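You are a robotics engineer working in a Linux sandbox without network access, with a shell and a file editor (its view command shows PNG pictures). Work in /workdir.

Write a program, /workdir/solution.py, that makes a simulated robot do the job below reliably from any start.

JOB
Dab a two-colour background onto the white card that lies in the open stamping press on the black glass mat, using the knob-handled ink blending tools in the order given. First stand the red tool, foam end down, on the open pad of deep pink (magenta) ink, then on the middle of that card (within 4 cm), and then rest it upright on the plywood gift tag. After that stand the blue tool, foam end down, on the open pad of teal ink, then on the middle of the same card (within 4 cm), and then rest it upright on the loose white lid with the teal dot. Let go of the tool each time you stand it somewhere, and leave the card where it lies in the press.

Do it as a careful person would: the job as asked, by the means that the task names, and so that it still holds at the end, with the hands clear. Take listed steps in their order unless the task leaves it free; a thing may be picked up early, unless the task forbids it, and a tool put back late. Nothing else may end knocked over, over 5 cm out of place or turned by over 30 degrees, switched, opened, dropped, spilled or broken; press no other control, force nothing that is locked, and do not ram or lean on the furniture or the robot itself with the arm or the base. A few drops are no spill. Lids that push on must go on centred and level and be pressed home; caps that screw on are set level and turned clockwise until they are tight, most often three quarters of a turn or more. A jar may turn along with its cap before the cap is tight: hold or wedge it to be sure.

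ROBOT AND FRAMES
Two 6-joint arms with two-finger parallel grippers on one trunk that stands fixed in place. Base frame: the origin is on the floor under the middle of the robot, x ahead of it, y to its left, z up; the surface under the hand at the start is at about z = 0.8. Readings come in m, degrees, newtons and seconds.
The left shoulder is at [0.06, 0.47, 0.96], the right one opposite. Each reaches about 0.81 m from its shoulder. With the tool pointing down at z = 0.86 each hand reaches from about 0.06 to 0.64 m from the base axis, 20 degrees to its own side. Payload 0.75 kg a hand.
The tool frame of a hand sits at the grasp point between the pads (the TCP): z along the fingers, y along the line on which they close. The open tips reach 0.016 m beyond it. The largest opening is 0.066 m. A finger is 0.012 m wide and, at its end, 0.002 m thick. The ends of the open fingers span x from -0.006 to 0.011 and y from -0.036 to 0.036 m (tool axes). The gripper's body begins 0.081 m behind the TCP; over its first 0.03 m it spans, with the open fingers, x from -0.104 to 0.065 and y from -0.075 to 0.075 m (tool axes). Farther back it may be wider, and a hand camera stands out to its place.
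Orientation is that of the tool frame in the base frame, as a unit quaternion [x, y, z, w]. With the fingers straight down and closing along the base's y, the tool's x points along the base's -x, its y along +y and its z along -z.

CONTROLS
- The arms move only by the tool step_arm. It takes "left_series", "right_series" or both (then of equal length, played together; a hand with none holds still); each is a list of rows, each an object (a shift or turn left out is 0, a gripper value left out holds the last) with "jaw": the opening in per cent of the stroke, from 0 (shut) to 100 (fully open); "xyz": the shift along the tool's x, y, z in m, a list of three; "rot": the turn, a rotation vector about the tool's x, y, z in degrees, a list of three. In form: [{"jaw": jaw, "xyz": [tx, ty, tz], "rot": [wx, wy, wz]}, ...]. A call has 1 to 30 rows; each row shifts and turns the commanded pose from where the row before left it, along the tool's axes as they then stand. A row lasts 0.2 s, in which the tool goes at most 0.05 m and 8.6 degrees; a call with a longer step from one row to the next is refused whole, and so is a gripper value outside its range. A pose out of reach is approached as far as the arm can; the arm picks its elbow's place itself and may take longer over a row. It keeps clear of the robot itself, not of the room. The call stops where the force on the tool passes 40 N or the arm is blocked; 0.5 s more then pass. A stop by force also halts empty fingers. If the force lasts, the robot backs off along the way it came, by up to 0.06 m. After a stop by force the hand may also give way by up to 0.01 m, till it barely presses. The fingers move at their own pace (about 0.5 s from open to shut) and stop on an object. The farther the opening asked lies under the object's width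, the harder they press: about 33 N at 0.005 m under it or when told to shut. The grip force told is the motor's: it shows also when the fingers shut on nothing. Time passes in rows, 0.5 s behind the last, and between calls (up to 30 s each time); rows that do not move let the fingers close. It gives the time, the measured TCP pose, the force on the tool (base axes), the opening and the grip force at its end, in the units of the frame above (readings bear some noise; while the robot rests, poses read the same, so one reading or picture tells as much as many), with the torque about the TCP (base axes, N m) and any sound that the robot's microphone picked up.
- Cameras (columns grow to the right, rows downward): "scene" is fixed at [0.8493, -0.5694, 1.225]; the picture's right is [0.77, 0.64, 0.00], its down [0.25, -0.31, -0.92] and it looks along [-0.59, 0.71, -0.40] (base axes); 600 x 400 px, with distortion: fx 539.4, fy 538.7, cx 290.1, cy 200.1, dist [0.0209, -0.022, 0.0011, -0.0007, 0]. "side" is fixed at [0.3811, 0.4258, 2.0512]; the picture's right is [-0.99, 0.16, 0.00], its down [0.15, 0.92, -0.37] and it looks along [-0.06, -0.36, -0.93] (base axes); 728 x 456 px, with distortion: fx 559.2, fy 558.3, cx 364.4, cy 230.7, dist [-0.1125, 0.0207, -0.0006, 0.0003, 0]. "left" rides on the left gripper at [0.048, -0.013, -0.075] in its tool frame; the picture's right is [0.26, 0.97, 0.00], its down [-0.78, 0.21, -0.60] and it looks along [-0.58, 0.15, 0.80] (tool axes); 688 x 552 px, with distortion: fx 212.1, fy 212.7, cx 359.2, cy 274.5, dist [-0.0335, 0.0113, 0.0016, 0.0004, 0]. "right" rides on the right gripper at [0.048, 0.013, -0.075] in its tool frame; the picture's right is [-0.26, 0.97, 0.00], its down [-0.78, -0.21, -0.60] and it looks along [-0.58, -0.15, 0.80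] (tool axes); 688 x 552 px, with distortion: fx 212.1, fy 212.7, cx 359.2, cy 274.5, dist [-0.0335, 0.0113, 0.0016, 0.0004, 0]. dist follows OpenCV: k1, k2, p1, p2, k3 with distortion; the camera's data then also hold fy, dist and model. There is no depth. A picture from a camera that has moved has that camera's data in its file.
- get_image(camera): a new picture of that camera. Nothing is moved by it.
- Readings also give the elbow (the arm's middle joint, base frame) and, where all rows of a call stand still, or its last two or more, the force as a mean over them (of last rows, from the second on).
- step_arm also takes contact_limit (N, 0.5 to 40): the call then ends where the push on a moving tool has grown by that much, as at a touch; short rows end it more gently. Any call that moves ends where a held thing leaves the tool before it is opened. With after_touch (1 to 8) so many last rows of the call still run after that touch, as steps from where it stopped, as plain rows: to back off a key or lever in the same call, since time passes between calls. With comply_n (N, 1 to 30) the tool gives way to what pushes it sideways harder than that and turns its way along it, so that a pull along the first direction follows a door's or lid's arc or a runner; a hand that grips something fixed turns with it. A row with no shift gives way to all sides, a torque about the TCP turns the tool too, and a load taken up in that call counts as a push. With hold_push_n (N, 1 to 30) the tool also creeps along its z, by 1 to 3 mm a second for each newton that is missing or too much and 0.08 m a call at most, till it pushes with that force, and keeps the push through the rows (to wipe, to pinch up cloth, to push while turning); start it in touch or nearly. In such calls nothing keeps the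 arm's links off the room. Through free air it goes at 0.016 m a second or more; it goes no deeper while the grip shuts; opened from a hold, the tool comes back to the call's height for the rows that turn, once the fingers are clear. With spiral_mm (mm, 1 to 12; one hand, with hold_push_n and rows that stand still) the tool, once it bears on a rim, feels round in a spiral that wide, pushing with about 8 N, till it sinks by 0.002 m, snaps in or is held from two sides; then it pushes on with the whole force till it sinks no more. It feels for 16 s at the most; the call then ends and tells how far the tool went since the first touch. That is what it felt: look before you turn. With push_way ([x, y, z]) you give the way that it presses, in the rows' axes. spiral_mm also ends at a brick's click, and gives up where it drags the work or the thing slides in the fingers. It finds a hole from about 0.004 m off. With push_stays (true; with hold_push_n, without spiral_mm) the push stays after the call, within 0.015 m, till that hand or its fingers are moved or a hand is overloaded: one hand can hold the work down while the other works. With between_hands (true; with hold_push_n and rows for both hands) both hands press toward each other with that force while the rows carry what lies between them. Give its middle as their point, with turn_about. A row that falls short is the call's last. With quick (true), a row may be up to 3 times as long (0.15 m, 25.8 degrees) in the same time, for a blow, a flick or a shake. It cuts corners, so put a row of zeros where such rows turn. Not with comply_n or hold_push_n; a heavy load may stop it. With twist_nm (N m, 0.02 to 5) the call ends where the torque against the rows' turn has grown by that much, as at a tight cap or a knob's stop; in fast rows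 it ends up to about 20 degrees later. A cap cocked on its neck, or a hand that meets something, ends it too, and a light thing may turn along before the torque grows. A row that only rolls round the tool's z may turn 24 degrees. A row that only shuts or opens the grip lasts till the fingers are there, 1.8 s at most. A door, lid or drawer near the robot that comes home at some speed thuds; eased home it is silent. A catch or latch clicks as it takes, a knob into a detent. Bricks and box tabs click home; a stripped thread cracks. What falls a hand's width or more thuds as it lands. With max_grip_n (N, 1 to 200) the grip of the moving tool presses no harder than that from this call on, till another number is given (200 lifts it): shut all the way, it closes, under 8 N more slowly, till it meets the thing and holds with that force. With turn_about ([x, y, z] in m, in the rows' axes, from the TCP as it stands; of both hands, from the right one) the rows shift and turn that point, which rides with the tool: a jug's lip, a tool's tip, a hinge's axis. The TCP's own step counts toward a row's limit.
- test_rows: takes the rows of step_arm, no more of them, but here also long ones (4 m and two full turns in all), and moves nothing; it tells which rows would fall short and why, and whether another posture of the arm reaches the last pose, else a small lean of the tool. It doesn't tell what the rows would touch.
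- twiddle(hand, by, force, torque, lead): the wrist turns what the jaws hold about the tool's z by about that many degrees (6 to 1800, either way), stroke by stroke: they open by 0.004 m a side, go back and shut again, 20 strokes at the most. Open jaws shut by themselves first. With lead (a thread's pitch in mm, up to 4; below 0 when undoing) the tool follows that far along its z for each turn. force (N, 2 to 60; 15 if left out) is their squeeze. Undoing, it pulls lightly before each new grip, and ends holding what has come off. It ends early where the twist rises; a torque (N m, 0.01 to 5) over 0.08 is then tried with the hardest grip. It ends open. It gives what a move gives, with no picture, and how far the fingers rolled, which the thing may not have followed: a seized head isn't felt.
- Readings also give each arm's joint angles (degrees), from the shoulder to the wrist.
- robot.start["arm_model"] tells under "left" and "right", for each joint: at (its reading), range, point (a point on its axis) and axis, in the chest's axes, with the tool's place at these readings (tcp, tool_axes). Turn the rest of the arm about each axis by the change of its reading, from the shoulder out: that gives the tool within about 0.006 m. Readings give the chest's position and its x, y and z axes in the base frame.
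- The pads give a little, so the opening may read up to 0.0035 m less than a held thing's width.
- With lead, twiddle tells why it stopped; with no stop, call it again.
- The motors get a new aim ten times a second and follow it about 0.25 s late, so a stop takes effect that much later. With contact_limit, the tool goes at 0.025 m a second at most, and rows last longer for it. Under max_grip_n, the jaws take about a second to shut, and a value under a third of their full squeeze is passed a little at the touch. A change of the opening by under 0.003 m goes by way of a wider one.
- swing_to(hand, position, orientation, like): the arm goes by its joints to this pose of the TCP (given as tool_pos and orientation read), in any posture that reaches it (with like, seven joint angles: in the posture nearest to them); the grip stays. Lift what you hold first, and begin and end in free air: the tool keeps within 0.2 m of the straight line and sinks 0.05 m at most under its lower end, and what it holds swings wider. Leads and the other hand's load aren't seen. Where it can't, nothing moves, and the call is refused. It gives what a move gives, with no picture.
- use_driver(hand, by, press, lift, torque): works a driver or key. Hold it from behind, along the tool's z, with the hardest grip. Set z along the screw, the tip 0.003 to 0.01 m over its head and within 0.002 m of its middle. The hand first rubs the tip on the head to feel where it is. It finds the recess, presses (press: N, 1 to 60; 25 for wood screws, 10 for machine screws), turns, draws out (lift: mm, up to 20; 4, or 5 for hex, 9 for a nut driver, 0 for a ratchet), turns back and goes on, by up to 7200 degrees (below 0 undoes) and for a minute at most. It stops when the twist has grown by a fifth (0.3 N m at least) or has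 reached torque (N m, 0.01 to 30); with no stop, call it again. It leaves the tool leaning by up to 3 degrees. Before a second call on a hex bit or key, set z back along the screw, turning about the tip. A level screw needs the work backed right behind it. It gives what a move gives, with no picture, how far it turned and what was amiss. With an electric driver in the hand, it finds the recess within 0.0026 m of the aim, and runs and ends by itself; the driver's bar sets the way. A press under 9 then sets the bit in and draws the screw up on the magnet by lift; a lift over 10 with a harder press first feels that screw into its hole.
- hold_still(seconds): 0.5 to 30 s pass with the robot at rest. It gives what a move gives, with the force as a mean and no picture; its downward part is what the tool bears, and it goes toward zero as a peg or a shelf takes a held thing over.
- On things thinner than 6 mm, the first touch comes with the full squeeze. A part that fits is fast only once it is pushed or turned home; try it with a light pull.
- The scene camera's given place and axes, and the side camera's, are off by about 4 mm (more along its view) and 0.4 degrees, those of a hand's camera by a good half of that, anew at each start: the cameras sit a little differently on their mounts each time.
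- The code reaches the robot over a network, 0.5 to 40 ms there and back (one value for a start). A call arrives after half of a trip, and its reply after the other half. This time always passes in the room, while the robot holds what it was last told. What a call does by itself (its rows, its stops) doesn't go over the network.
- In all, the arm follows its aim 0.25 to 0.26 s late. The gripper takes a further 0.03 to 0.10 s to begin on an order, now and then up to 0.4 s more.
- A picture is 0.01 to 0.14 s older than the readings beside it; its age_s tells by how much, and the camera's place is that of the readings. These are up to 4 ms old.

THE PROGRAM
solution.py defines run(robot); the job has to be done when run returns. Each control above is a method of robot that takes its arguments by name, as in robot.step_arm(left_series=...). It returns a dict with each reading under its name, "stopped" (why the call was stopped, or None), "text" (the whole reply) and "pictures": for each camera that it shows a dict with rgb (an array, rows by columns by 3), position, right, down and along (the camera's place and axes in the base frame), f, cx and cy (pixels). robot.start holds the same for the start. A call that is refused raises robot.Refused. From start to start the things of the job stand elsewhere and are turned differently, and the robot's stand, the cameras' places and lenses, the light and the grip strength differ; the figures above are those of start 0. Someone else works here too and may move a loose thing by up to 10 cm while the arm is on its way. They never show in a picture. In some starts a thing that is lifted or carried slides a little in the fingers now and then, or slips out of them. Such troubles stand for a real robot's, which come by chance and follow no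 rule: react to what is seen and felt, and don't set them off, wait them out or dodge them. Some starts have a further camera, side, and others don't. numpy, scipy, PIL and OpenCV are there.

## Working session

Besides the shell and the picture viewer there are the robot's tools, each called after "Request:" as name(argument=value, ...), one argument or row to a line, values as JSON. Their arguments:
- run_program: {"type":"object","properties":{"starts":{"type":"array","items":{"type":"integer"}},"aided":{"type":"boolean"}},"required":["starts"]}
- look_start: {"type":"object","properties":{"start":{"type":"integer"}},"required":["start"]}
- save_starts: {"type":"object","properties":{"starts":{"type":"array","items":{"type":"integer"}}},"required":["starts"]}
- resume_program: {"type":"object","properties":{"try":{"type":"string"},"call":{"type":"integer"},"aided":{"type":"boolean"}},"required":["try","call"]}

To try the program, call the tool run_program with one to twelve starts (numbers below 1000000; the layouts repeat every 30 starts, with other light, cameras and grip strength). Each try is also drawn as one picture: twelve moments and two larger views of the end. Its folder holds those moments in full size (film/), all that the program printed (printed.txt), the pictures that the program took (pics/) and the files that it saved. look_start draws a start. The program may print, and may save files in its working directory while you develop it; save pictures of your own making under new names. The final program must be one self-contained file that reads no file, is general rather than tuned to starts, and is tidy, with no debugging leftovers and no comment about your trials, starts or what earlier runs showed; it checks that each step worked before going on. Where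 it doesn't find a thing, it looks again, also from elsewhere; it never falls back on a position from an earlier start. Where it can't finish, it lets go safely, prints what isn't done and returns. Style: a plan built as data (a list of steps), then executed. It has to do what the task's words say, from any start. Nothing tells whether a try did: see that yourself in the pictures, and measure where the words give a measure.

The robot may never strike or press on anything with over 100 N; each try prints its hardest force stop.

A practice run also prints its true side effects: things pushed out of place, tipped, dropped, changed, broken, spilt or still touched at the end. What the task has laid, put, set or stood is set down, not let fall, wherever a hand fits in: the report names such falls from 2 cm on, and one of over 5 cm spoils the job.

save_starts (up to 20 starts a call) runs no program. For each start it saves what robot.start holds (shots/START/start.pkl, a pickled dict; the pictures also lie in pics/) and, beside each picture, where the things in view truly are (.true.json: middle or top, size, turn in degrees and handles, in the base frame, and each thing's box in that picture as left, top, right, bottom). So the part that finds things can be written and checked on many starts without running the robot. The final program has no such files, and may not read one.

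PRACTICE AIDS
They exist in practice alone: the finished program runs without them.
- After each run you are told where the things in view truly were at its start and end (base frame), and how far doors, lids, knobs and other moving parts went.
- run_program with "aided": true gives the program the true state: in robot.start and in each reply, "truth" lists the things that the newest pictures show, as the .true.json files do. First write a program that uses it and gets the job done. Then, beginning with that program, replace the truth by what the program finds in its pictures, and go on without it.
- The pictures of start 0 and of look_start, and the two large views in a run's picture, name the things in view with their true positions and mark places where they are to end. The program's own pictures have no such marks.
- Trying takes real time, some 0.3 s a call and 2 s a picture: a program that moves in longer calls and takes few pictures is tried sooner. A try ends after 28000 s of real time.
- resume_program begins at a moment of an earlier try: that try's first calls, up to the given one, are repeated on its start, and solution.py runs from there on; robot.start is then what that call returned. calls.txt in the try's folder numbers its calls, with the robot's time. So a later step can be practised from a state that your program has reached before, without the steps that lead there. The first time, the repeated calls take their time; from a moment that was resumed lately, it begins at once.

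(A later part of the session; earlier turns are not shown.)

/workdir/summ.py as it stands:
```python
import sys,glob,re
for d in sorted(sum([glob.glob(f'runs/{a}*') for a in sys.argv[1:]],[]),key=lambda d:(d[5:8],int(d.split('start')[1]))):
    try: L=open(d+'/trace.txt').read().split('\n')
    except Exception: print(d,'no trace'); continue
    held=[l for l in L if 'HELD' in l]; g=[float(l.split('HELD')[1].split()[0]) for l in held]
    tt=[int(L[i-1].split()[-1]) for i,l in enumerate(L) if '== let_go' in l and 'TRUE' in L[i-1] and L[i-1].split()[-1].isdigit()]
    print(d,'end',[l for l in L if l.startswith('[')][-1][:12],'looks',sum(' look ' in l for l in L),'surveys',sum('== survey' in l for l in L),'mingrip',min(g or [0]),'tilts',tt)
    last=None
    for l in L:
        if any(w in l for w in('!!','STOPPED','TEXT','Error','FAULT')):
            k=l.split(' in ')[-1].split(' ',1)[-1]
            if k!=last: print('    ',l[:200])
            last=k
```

```bash
cd /workdir && cat build.sh && ls && wc -l src/*.py && python3 summ.py 019 | head -150
```

```text
#!/bin/sh
# ./build.sh dev|final [fault file]
cd /workdir; cat src/1_geo.py src/2_eye.py src/3_arm.py src/4_job.py > solution.py
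[ "$1" = dev ] && cat src/devmatch.py src/dev.py >> solution.py
[ -n "$2" ] && cat "$2" >> solution.py
python -m py_compile solution.py && wc -l solution.py
__pycache__
build.sh
cache.py
crop.py
devfit.py
devlib.py
fit2.py
fitmodels.py
legs.py
mkfault.py
mock.py
old
pics
replay.py
runs
sheet.py
shots
slides.py
solution.py
src
start0
summ.py
t1.py
t10.py
t11.py
t2.py
t3.py
t4.py
t5.py
t6.py
t7.py
t8.py
t9.py
test_arm.py
troubles.py
v
vis.py
   91 src/1_geo.py
  421 src/2_eye.py
  123 src/3_arm.py
  323 src/4_job.py
   62 src/dev.py
   14 src/devmatch.py
   26 src/fault.py
 1060 total
runs/019_start3 end [150 208.9]  looks 52 surveys 3 mingrip 0.88 tilts []
     [ 17  25.3] FAULT (0, 'drop', 0.5, 0, 0)
     [ 21  32.3] !! Setback in stand injected slip
     [ 45  71.8] !! Setback in stand the red tool needs another grip for the pink pad
     [ 78 116.8] FAULT (1, 'drop', 0.8, 0, 0)
     [ 82 125.2] !! Setback in stand injected slip
     [114 161.2] FAULT (2, 'drop', 0.3, 0, 0)
     [118 168.9] !! Setback in stand injected slip
     [134 192.7] !! Setback in pick_up the red tool is out of reach
runs/019_start7 end [434 569.7]  looks 176 surveys 4 mingrip 0.83 tilts [0]
     [ 54  71.5] FAULT (2, 'drop', 0.6, 0, 0)
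     [ 58  79.6] !! Setback in stand injected slip
     [116 157.1] FAULT (4, 'drop', 0.3, 0, 0)
     [120 163.7] !! Setback in stand injected slip
     [142 201.8] !! Setback in stand the blue tool needs another grip for the card
     [179 255.9] FAULT (5, 'drop', 0.8, 0, 0)
     [183 265.0] !! Setback in stand injected slip
     [228 319.5] !! Setback in pick_up cannot line up with the blue tool
     [346 461.7] !! Setback in pick_up something keeps the fingers from the blue tool
     [389 513.5] !! Setback in pick_up cannot line up with the blue tool
runs/019_start16 end [ 65 100.8]  looks 22 surveys 1 mingrip 0.89 tilts []
     [ 17  25.5] FAULT (0, 'drop', 0.3, -60, 0)
     [ 22  36.8] !! Setback in stand injected slip
     [ 42  69.1] !! Setback in stand the red tool needs another grip for the pink pad
     [ 65 100.8] FAULT (1, 'stop')
         if due('stop',lambda l:l==(tool,place)): raise SystemError('test over')
     SystemError: test over
```

```bash
cd /workdir && cat src/1_geo.py
```

```text
"""Dabs a two-colour background onto the card in the stamping press with two knob-handled blending tools.

The left arm does the work. Its hand camera finds every thing by fitting the thing's outline to the picture, and the
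same fit tells how the hand truly lies, which its readings do not.
"""
from collections import namedtuple

import cv2
import numpy as np
from scipy.spatial.transform import Rotation

Step = namedtuple("Step", "action things", defaults=[()])

PLAN = [
    Step("find_things"),
    Step("stand", ("red tool", "pink pad")),
    Step("stand", ("red tool", "card")),
    Step("stand", ("red tool", "tag")),
    Step("stand", ("blue tool", "teal pad")),
    Step("stand", ("blue tool", "card")),
    Step("stand", ("blue tool", "lid")),
    Step("confirm", ("red tool", "tag")),
    Step("confirm", ("blue tool", "lid")),
    Step("leave_bench"),
]

UP = np.array([0.0, 0.0, 1.0])
DEG = np.pi / 180
TABLE = 0.8


# Geometry

def turn(vector):
    return cv2.Rodrigues(np.asarray(vector, float))[0]


def turn_vector(matrix):
    return Rotation.from_matrix(matrix).as_rotvec()


class Pose:
    def __init__(self, R, p):
        self.R, self.p = np.array(R, float), np.array(p, float)

    def __matmul__(self, other):
        return Pose(self.R @ other.R, self.R @ other.p + self.p)

    def __call__(self, points):
        return np.asarray(points, float) @ self.R.T + self.p

    def inv(self):
        return Pose(self.R.T, -self.R.T @ self.p)

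    def nudged(self, twist):
        return Pose(turn(twist[:3]) @ self.R, self.p + twist[3:])

    def twist_from(self, other):
        return np.r_[turn_vector(self.R @ other.R.T), self.p - other.p]


def level(position, yaw=0.0):
    return Pose(turn(yaw * UP), position)


def beads(corners, step=0.004):
    """Evenly spaced points along the lines through the corners."""
    corners = np.array(corners, float)
    return np.vstack([np.linspace(a, b, max(1, round(np.linalg.norm(b - a) / step)), endpoint=False)
                      for a, b in zip(corners, corners[1:])] + [corners[-1]])


def rectangle(length, width, radius):
    return [np.array([sx * (length / 2 - radius), sy * (width / 2 - radius)]) + radius * np.array([np.cos(a), np.sin(a)])
            for k, (sx, sy) in enumerate([(1, 1), (-1, 1), (-1, -1), (1, -1)])
            for a in (k + np.linspace(0, 1, 3)) * np.pi / 2]


def slab(corners, low, high):
    """A mesh (rings by points by xyz) of an upright prism."""
    outline = beads([*corners, corners[0]], np.ptp(corners) / 24)[:-1]
    return np.array([np.c_[outline * scale, np.full(len(outline), z)]
                     for scale, z in ((0, low), (1, low), (1, high), (0, high))])


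def lathe(profile):
    """A mesh of a turned part, from (radius, height) pairs."""
    angle = np.linspace(0, 2 * np.pi, 32, endpoint=False)
    return np.array([np.c_[r * np.cos(angle), r * np.sin(angle), np.full(32, z)] for r, z in beads(profile)])
```

```bash
cd /workdir && cat src/2_eye.py
```

```text
# The things. A colour is a range each of hue (degrees), saturation and log brightness, with the table's wood as the standard.

Kind = namedtuple("Kind", "mesh colour pale least_fit")

TOOL = lathe([(0, .008), (.016, .008), (.016, .013), (.0075, .0175), (.0065, .034), (.0123, .061), (.0084, .071), (0, .071)])
GLOSSY_TOP = .0685
FELT = slab(rectangle(.087, .060, .003), .012, .018)
LID = slab(rectangle(.105, .075, .007), .0012, .0123)
TAG = slab([(.042, .024), (-.0315, .024), (-.042, .0135), (-.042, -.0135), (-.0315, -.024), (.042, -.024)], .0029, .003)
SHEET = slab(rectangle(.217, .165, .0002), .0094, .0095)
KINDS = {
    "pink pad": Kind(FELT, [(10, 45), (.5, 9), (-9, 9)], False, .65),
    "teal pad": Kind(FELT, [(167, 210), (.35, 9), (-9, -.2)], False, .65),
    "lid": Kind(LID, [(-999, 999), (-1, .23), (-.6, 9)], False, .75),
    "card": Kind(SHEET, [(-999, 999), (-1, .3), (-.25, 9)], True, .65),
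    "red tool": Kind(TOOL, [(-27, 7), (.33, 1), (-2.2, 9)], False, .7),
    "blue tool": Kind(TOOL, [(115, 167), (.15, .85), (-9, 9)], False, .7),
    "tag": Kind(TAG, [(-85, -35), (.14, .42), (-.5, 9)], True, .85),
}
TOOLS = ("red tool", "blue tool")
DOT = [(165, 210), (.4, 9), (-.8, 9)]
WOOD = [(-85, -30), (.17, .7), (-1.2, .6)]
GREY_FROM_WOOD = np.float32([-.19, .28, 0])
ON_LID = np.vstack([LID[2] * [scale, scale, 1] for scale in np.linspace(.1, .9, 9)])
ROUND_SHEET = np.vstack([SHEET[2] * [scale, scale, 1] for scale in (1.17, 1.33)])

# The white card lies on a larger sheet of scrap paper, which stands out from the press and is found first.
# PAPER is a millimetre grid over that sheet, and the card's middle lies within the part ROOM_FOR_CARD of it.
CARD_MM = np.array([141, 109])
PAPER = np.stack(np.meshgrid(np.arange(-108, 109), np.arange(-82, 83), [9.5]), -1)[:, :, 0] / 1000
ROOM_FOR_CARD = tuple(slice(side // 2, -(side // 2)) for side in CARD_MM[::-1])

BENCH_MIDDLE, BENCH_RADIUS = np.array([.47, .03, TABLE]), .45
STANDING_SIGHT, LYING_SIGHT = .45, .37
BETWEEN_PADS = np.array([.0025, 0, -.002])

# One finger as two convex parts, in the tool frame with y counted outward from its pad.
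FINGER = np.array([[(9, 0, 16), (9, 2, 16), (1, 0, 16), (-21, 8, -59), (15, 28, -30), (21, 8, -60)],
                   [(15, 28, -30), (28, 27, -46), (28, 8, -46), (27, 32, -60), (21, 8, -68), (-21, 8, -59)]]) / 1000


# Seeing

def sample(image, pixels):
    grid = np.clip(pixels, -9999, 9999).astype(np.float32)
    flat = cv2.remap(image, grid.reshape(len(grid), -1, 2), None, cv2.INTER_LINEAR)
    return flat.reshape(grid.shape[:-1] + image.shape[2:])


def beside(image, step):
    """For each pixel, the value of the one that lies this step away."""
    return cv2.warpAffine(image, np.c_[np.eye(2), -step], image.shape[::-1])


def contrast(kind, inner, outer):
    """How much a pair of (likeness, brightness) samples looks like the two sides of this kind's edge."""
    stands_out = 1 - outer[..., 0]
    if kind.pale:
        stands_out = np.maximum(stands_out, np.clip((inner[..., 1] - outer[..., 1]) / .15, 0, 1))
    return inner[..., 0] * stands_out


class Match(namedtuple("Match", "fits shown")):
    """The share of a thing's outline that the picture shows, and the share of that which lies on the thing's edge."""

    def confirms(self, kind):
        return self.shown > .25 and self.fits > kind.least_fit - .15 or self.shown > .1 and self.fits > .85


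class View:
    """A picture from the hand camera, with the camera's place in the room as far as it is known."""

    def __init__(self, picture, wood):
        rgb = cv2.GaussianBlur(np.asarray(picture["rgb"], np.float32), (0, 0), .8) + 6
        self.size = np.array(rgb.shape[1::-1])
        self.focal = np.array([picture["f"], picture.get("fy", picture["f"])])
        self.centre = np.array([picture["cx"], picture["cy"]])
        self.dist = np.array(picture.get("dist", np.zeros(5)), float)
        axes = np.array([picture["right"], picture["down"], picture["along"]]).T
        self.pose = Pose(Rotation.from_matrix(axes).as_matrix(), picture["position"])
        log = np.log(rgb)
        tone = np.dstack([log[..., 0] - log[..., 1], log[..., 2] - log[..., 1], log.mean(2)])
        woody = (abs(tone[..., 0] - .22) < .22) & (abs(tone[..., 1] + .37) < .22) & (tone[..., 2] > 4.2)
        if wood is None:
            wood = np.median(tone[woody] if woody.any() else tone.reshape(-1, 3), 0)
        self.wood = np.r_[wood[:2], np.median(tone[woody][:, 2]) if woody.mean() > .02 else wood[2]].astype(np.float32)
        red, blue, light = cv2.split(tone - self.wood - GREY_FROM_WOOD)
        self.tone = (np.degrees(np.arctan2(blue, red)) + 120) % 360 - 120, np.hypot(red, blue), light
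        self.rgb = rgb / np.exp(self.wood[2])
        self.free = np.ones(rgb.shape[:2], np.float32)
        self.layers = {name: np.dstack([self.likeness(kind.colour), light]) for name, kind in KINDS.items()}

    def likeness(self, colour):
        result = np.ones_like(self.free)
        for channel, (low, high), softness in zip(self.tone, colour, (9, .13, .4)):
            result *= np.clip(np.minimum(channel - low, high - channel) / softness + .5, 0, 1)
        return result

    def project(self, points):
        local = self.pose.inv()(points)
        x, y = (local[..., k] / np.maximum(local[..., 2], 1e-4) for k in (0, 1))
        k1, k2, p1, p2, k3 = self.dist
        r2 = np.minimum(x * x + y * y, 6)
        radial = 1 + r2 * (k1 + r2 * (k2 + r2 * k3))
        skew = 2 * np.clip(x * y, -3, 3)
        return np.stack([x * radial + p1 * skew + p2 * (r2 + 2 * np.minimum(x * x, 6)),
                         y * radial + p2 * skew + p1 * (r2 + 2 * np.minimum(y * y, 6))], -1) * self.focal + self.centre

    def on_plane(self, pixels, z):
        matrix = np.vstack([np.c_[np.diag(self.focal), self.centre], UP])
        flat = cv2.undistortPoints(np.asarray(pixels, float).reshape(-1, 1, 2), matrix, self.dist).reshape(-1, 2)
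        rays = np.c_[flat, np.ones(len(flat))] @ self.pose.R.T
        return self.pose.p + rays * ((z - self.pose.p[2]) / np.minimum(rays[:, 2], -1e-3))[:, None]

    def cover(self, mesh):
        mask = np.zeros(self.free.shape, np.uint8)
        pixels = np.clip(self.project(mesh) * 8, -3e4, 3e4).astype(np.int32)
        for low, high in zip(pixels, pixels[1:]):
            cv2.fillConvexPoly(mask, cv2.convexHull(np.vstack([low, high])), 1, shift=3)
        return mask

    def hide(self, mesh, margin):
        self.free[cv2.dilate(self.cover(mesh), np.ones((2 * margin + 1,) * 2)) > 0] = 0

    def shows(self, points):
        pixels = self.project(points)
        return ((pixels > 4) & (pixels < self.size - 5)).all(-1) & (sample(self.free, pixels) > .5)

    def share(self, colour, points):
        """The share of this colour among those of the points that the picture shows."""
        shown = self.shows(points)
        return sample(self.likeness(colour), self.project(points))[shown].sum() / max(shown.sum(), 1)

    def is_genuine(self, name, pose):
        """Tells things from their look-alikes: the lid has a teal dot, and the card's sheet has the press round it, not wood."""
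        if name == "lid":
            return self.share(DOT, pose(ON_LID)) > .015
        return name != "card" or self.share(WOOD, pose(ROUND_SHEET)) < .04

    def outline(self, mesh):
        """Points on the silhouette of a mesh, and the silhouette's outward normals in the picture."""
        ahead = np.roll(mesh, -1, 1)
        front = (np.cross(ahead[1:] - mesh[:-1], mesh[1:] - ahead[:-1]) * (self.pose.p - mesh[:-1])).sum(-1) > 0
        across, around = front != np.roll(front, 1, 1), front[1:] != front[:-1]
        a, b = np.vstack([mesh[:-1][across], mesh[1:-1][around]]), np.vstack([mesh[1:][across], ahead[1:-1][around]])
        along = (self.project(b) - self.project(a)) * np.where(np.r_[front[across], front[:-1][around]], 1, -1)[:, None]
        normals = along[:, ::-1] * [1, -1] / (np.linalg.norm(along, axis=1)[:, None] + 1e-9)
        outer = sample(self.cover(mesh), self.project((a + b) / 2) + 2 * normals) == 0
        return (a + b)[outer] / 2, normals[outer]

    def edges(self, name, pose, reach, tools):
        """Seeks a thing's edge across its expected outline, where the tools at these poses do not hide it.

        Gives the outline's points where an edge was found, their normals, the edge's offsets in pixels, and a Match.
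        """
        points, normals = self.outline(pose(KINDS[name].mesh))
        matt = (points - pose.p) @ pose.R[:, 2] < GLOSSY_TOP
        points, normals = points[matt], normals[matt]
        shown = self.shows(points) if len(points) else np.zeros(1, bool)
        for tool in tools if shown.any() else ():
            behind = np.linalg.norm(points - self.pose.p, axis=1) > np.linalg.norm(tool(.06 * UP) - self.pose.p)
            shown &= ~behind | (sample(cv2.dilate(self.cover(tool(TOOL)), np.ones((5, 5))), self.project(points)) == 0)
        if shown.sum() < 8:
            return points[:0], normals[:0], np.zeros(0), Match(0, 0)
        points, normals = points[shown], normals[shown]
        offsets = np.arange(-reach - 3, reach + 3.1, .5)
        grid = self.project(points)[:, None] + offsets[:, None] * normals[:, None]
        layer, rgb, offsets = sample(self.layers[name], grid), sample(self.rgb, grid), offsets[6:-6]
        edge = contrast(KINDS[name], (layer[:, :-12] + layer[:, 2:-10]) / 2, (layer[:, 10:-2] + layer[:, 12:]) / 2)
        slope = np.linalg.norm(rgb[:, 7:-5] - rgb[:, 5:-7], axis=2)
        free = sample(self.free, grid[:, 6:-6]) * ((grid[:, 6:-6] > 3) & (grid[:, 6:-6] < self.size - 4)).all(-1)
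        merit = edge * free * np.sqrt(slope) * (1 - .4 * (offsets / reach) ** 2)
        best, each = merit.argmax(1), np.arange(len(points))
        weight = (abs(np.arange(len(offsets)) - best[:, None]) <= 3) * slope.astype(float) ** 4 + 1e-30
        offset, strength = weight @ offsets / weight.sum(1), (edge * free)[each, best] * (slope[each, best] > .012)
        match = Match(np.mean((abs(offset) < 1.6) * np.minimum(strength / (.9 if name == "tag" else .5), 1)), shown.mean())
        return points[strength > .25], normals[strength > .25], offset[strength > .25], match

    def flat_guesses(self, name):
        """Places where a flat thing's rectangle matches the picture as seen from above."""
        kind, cell = KINDS[name], .003
        half = round(BENCH_RADIUS / cell)
        x, y = np.meshgrid(*[np.arange(-half, half + 1) * cell] * 2)
        ground = BENCH_MIDDLE + np.dstack([x, y, np.full_like(x, kind.mesh[..., 2].mean())])
        plan = np.dstack([sample(self.layers[name], self.project(ground)), self.shows(ground)]).astype(np.float32)
        length, width, height = np.ptp(kind.mesh, axis=(0, 1)) / cell
        slack, scores, yaws = round(2 + height / 4 + length / 100), [], np.arange(-90, 90, 7.5)
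        for yaw in yaws:
            matrix = cv2.getRotationMatrix2D((half, half), yaw, 1)
            turned, score = cv2.warpAffine(plan, matrix, x.shape), 0
            for axis, out, span in ((1, length / 2, width), (0, width / 2, length)):
                for sign in (1, -1):
                    inner, outer = (np.roll(turned, sign * round(out + gap), axis) for gap in (-slack, slack))
                    edge = (contrast(kind, inner, outer) - .35) * inner[..., 2] * outer[..., 2]
                    box = (1, int(span) | 1) if axis else (int(span) | 1, 1)
                    score = score + cv2.blur(edge, box) * span / (2 * (length + width))
            scores.append(cv2.warpAffine(score.astype(np.float32), matrix, x.shape, flags=cv2.WARP_INVERSE_MAP))
        best, which = np.max(scores, 0), np.argmax(scores, 0)
        for _ in range(3):
            peak = np.unravel_index(best.argmax(), best.shape)
            if best[peak] < .15:
                break
            for flip in (0, 180) if name == "tag" else (0,):
                yield level([*ground[peak][:2], TABLE], (yaws[which[peak]] + flip) * DEG)
            best[np.hypot(x - x[peak], y - y[peak]) < width * cell * .6] = 0

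    def card_votes(self, sheet):
        """Rates each place for the card on its sheet. The card is the cleaner and creamier paper, and may show a dark seam."""
        shown = self.shows(sheet(PAPER))
        paper = np.log(sample(self.rgb, self.project(sheet(PAPER))) + 1e-3) + self.wood[2]
        light, cream = paper.min(2), paper[..., 1] - paper[..., 2]
        lit = cv2.erode(np.float32(shown & (light > np.median(light[shown]) - .4)), np.ones((3, 3)))
        clean = lit * np.clip(1.75 - cv2.morphologyEx(light * lit, cv2.MORPH_BLACKHAT, np.ones((9, 9))) / .03, 0, 1)
        matt = clean * (paper[..., 1:].max(2) < np.log(256))
        votes = 6 * cv2.blur(clean - lit, (CARD_MM - 8).tolist())
        for out in np.array([(1, 0), (-1, 0), (0, 1), (0, -1)]):
            step = np.clip((beside(cream, -3 * out) - beside(cream, 3 * out)) / .02, -1, 1)
            seam = np.clip((np.minimum(beside(light, -2 * out), beside(light, 2 * out)) - light) / .015 - .3, 0, 1)
            edge = (step * beside(matt, -3 * out) * beside(matt, 3 * out)
                    + cv2.dilate(seam * lit * beside(clean, -3 * out), np.ones(1 + 2 * abs(out[::-1]))))
            votes += beside(cv2.blur(edge, np.where(out, 1, CARD_MM).tolist()), out * (CARD_MM // 2)) / 4
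        return votes[ROOM_FOR_CARD]

    def tool_guesses(self, name, height_at, may_lie):
        """A standing pose, and maybe two lying ones, for each patch of a tool's colour and of about its size."""
        patches = cv2.morphologyEx(((self.layers[name][..., 0] * self.free) > .5).astype(np.uint8), cv2.MORPH_OPEN, np.ones((3, 3)))
        count, labels, stats, middles = cv2.connectedComponentsWithStats(patches)
        for label in 1 + np.argsort(-stats[1:, cv2.CC_STAT_AREA])[:6]:
            base = height_at(self.on_plane(middles[label], TABLE + .04)[0])
            standing = level(self.on_plane(middles[label], base + .038)[0] - .038 * UP)
            expected, distance = (self.cover(standing(TOOL)) * self.free).sum(), np.linalg.norm(standing.p - self.pose.p)
            if distance > STANDING_SIGHT or not .35 < stats[label, cv2.CC_STAT_AREA] / (expected + 1) < 2:
                continue
            yield standing
            if may_lie and distance < LYING_SIGHT:
                spread = self.on_plane(np.argwhere(labels == label)[:, ::-1], base + .014)
                axis = np.linalg.svd(spread - spread.mean(0), full_matrices=False)[2][0]
                for way in (axis, -axis):
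                    yield Pose(turn(np.cross(UP, way) * 93.5 * DEG), spread.mean(0) - .038 * way + .002 * UP)


Belief = namedtuple("Belief", "poses spread")
SLOT = {name: slice(6 * k, 6 * k + 6) for k, name in enumerate(["hand", *KINDS])}


def renewed(belief, name, pose, doubt, pivot=0.0):
    """The belief with one pose replaced; doubt is the deviation of its turn and shift at a height on its axis."""
    spread, lever = belief.spread.copy(), np.eye(6)
    lever[3:, :3] = np.cross(np.eye(3), pivot * pose.R[:, 2])
    spread[SLOT[name], :] = spread[:, SLOT[name]] = 0
    spread[SLOT[name], SLOT[name]] = lever @ np.diag(np.square(doubt)) @ lever.T
    return Belief({**belief.poses, name: pose}, spread)


def fit(view, mount, prior, poses, names, reaches=(24, 16, 10, 6, 4, 3)):
    """Moves the hand and the named things until their outlines lie on the picture's edges."""
    poses, trust = dict(poses), np.linalg.inv(prior.spread)
    for reach in reaches:
        view.pose = poses["hand"] @ mount
        rows, offsets, weights, matches = [np.zeros((0, len(trust)))], [np.zeros(0)], [np.zeros(0)], {}
        for name in names:
            tools = [poses[tool] for tool in TOOLS if tool in names and tool != name]
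            points, normals, offset, matches[name] = view.edges(name, poses[name], reach, tools)
            if len(points):
                push = np.stack([((view.project(points + 1e-5 * axis) - view.project(points)) * normals).sum(1) / 1e-5
                                 for axis in np.eye(3)], 1)
                row = np.zeros((len(points), len(trust)))
                for mover, sign in ((name, 1), ("hand", -1)):
                    row[:, SLOT[mover]] = sign * np.c_[np.cross(points - poses[mover].p, push), push]
                rows.append(row)
                offsets.append(offset)
                weights.append(np.full(len(points), min(1, 25 / len(points)) / max(.7, reach / 8) ** 2))
        rows, offsets, weights = np.vstack(rows), np.concatenate(offsets), np.concatenate(weights)
        gone, step = np.zeros(len(trust)), np.zeros(len(trust))
        for name in poses:
            gone[SLOT[name]] = poses[name].twist_from(prior.poses[name])
        for scale in np.geomspace(reach / 2, max(.6, reach / 8), 5):
            weight = weights / (1 + ((rows @ step - offsets) / scale) ** 2)
            information = trust + rows.T @ (rows * weight[:, None])
            step = np.linalg.solve(information, rows.T @ (weight * offsets) - trust @ gone)
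        poses = {name: pose.nudged(step[SLOT[name]]) for name, pose in poses.items()}
    view.pose = poses["hand"] @ mount
    return Belief(poses, np.linalg.inv(information)), matches


class World:
    """Where the things and the hand truly are, kept up from picture to picture by a Kalman filter."""

    def __init__(self, read):
        self.read, self.wood, self.view, self.mount = read, None, None, None
        self.held, self.in_hand, self.astray = None, None, set(KINDS)
        self.card_votes = np.zeros(PAPER[ROOM_FOR_CARD].shape[:2])
        self.belief = renewed(Belief({}, np.eye(6 * len(SLOT))), "hand", read, [3.5 * DEG] * 3 + [.007] * 3)

    def __getitem__(self, name):
        return self["hand"] @ self.in_hand if name == self.held else self.belief.poses[name]

    def __contains__(self, name):
        return name in self.belief.poses

    @property
    def error(self):
        return self["hand"].twist_from(self.read)

    def spot(self, name):
        """The middle of a thing's top face."""
        if name == "card":
            odds = np.exp((self.card_votes - self.card_votes.max()) / .04)
            return self[name](np.tensordot(odds / odds.sum(), PAPER[ROOM_FOR_CARD]))
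        return self[name].p + KINDS[name].mesh[..., 2].max() * UP

    def height_at(self, point):
        return max([TABLE] + [self.spot(name)[2] for name, kind in KINDS.items() if name in self and name not in TOOLS
                              and (abs(self[name].inv()(point)) < kind.mesh.max((0, 1)))[:2].all()])

    def is_bare(self, spot):
        """Whether the newest picture shows plain wood about this point of the table."""
        ground = spot + lathe([(.02, 0), (.07, 0)])
        return self.view.shows(ground).mean() > .2 and self.view.share(WOOD, ground) > .8

    def tilt(self, tool):
        return np.arccos(min(1, self[tool].R[2, 2]))

    def stands(self, tool):
        return self.tilt(tool) < 12 * DEG

    def follow(self, read):
        """Carries the hand's error over to a new reading, with more doubt the farther the hand has gone."""
        moved = read.twist_from(self.read)
        way = np.linalg.norm(moved[3:]) + .3 * np.linalg.norm(moved[:3])
        keep = np.ones(len(self.belief.spread))
        keep[3:6] = np.exp(-way / .5)
        noise = np.tile([1e-12, 1e-12, 1e-5, 2.5e-7, 2.5e-7, 1e-12], len(SLOT))
        noise[:6] = [(.3 * DEG) ** 2 + (1.5 * DEG) ** 2 * way / .2] * 3 + [1e-6 + .007 ** 2 * (1 - keep[3] ** 2)] * 3
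        self.belief = Belief({**self.belief.poses, "hand": read.nudged(self.error * keep[:6])},
                             self.belief.spread * np.outer(keep, keep) + np.diag(noise))
        self.read = read

    def observe(self, picture, read, width, wanted):
        """Takes in a picture, seeking the wanted things and the tools if they are astray. Gives the names of those seen."""
        self.follow(read)
        view = self.view = View(picture, self.wood)
        self.wood, self.mount = view.wood, read.inv() @ view.pose
        view.pose = self.mount
        for part in FINGER:
            for side in (1, -1):
                view.hide(np.array([(part + [0, width / 2, 0]) * [1, side, 1]] * 2), 4)
        held_seen = self.held and self.check_grip()

        prior, known = self.belief, [name for name in KINDS if name in self and name != self.held]
        belief, matches = fit(view, self.mount, prior, prior.poses, known)
        seen = [name for name in known if matches[name].confirms(KINDS[name])]
        belief, _ = fit(view, self.mount, prior, belief.poses if seen else prior.poses, seen, (4, 3))
        self.astray |= {name for name in known if matches[name].shown > (.5 if name in wanted else .8)}
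        for name in KINDS:
            to_beat = matches[name].fits + .15 if name in seen else 0
            if name in wanted + TOOLS and name in self.astray and name != self.held and to_beat < .9:
                others = [other for other in seen if other != name]
                found = self.seek(name, prior, belief, others, to_beat, name in wanted)
                if found:
                    (prior, belief), seen = found, others + [name]
        self.astray -= set(seen)
        self.belief = belief
        view.pose = self["hand"] @ self.mount
        if "card" in seen and view.shows(self["card"](PAPER)).mean() > .1:
            self.card_votes += view.card_votes(self["card"])
        return seen + [self.held] if held_seen else seen

    def seek(self, name, prior, belief, seen, to_beat, may_lie):
        """Seeks a thing all over the picture. Gives the beliefs before and after fitting the best find, or None."""
        view, best, found = self.view, 0, None
        view.pose = belief.poses["hand"] @ self.mount
        for guess in list(view.tool_guesses(name, self.height_at, may_lie) if name in TOOLS else view.flat_guesses(name)):
            tilt = .005 if guess.R[2, 2] > .5 else .1
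            doubt = [tilt, tilt, .3, .03, .03, .005] if name in TOOLS else [1e-3, 1e-3, .3, .03, .03, 3e-4]
            trial = renewed(prior, name, guess, doubt)
            result, matches = fit(view, self.mount, trial, {**belief.poses, name: guess}, seen + [name])
            fits, shown = matches[name]
            merit = fits + .15 * guess.R[2, 2]
            if (fits > max(KINDS[name].least_fit, to_beat) and shown > .65 and merit > best
                    and view.is_genuine(name, result.poses[name])):
                best, found = merit, (trial, result)
        return found

    def check_grip(self):
        """Measures how the held tool sits in the fingers, and hides it from the other fits."""
        view, best = self.view, .5
        still = renewed(self.belief, "hand", level([0, 0, 0]), [1e-5] * 6)
        before = self.in_hand
        height = before.inv()(BETWEEN_PADS)[2]
        pivot = before(height * UP)
        for swing, slide, reaches in [(0, 0, (6, 4, 3))] + [(swing, slide, (16, 10, 6, 4, 3)) for slide in (0, .006)
                                                             for swing in (0, 15, -15, 30, -30)]:
            guess = Pose(turn([0, swing * DEG, 0]), pivot) @ Pose(before.R, before.p - pivot - slide * before.R[:, 2])
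            prior = renewed(still, self.held, guess, [.03, .15, .03, .002, .001, .002], height)
            result, matches = fit(view, self.mount, prior, prior.poses, [self.held], reaches)
            if matches[self.held].fits > best + .03:
                best, self.in_hand = matches[self.held].fits, result.poses[self.held]
            if best > .8:
                break
        view.hide(self.in_hand(TOOL), 3)
        view.hide(self.in_hand(lathe([(.016, 0), (.016, .008)])), 3)
        return best > .5

    def take(self, tool, read):
        self.follow(read)
        self.in_hand, self.held = self["hand"].inv() @ self[tool], tool

    def leave(self, read):
        self.follow(read)
        pose = self[self.held]
        if self.stands(self.held):
            pose = level([*pose.p[:2], self.height_at(pose.p)])
        tilt = .005 if self.stands(self.held) else .05
        self.belief = renewed(self.belief, self.held, pose, [tilt, tilt, .1, .01, .01, .002])
        self.held = None

    def lose(self):
        del self.belief.poses[self.held]
        self.astray.add(self.held)
        self.held = None
```

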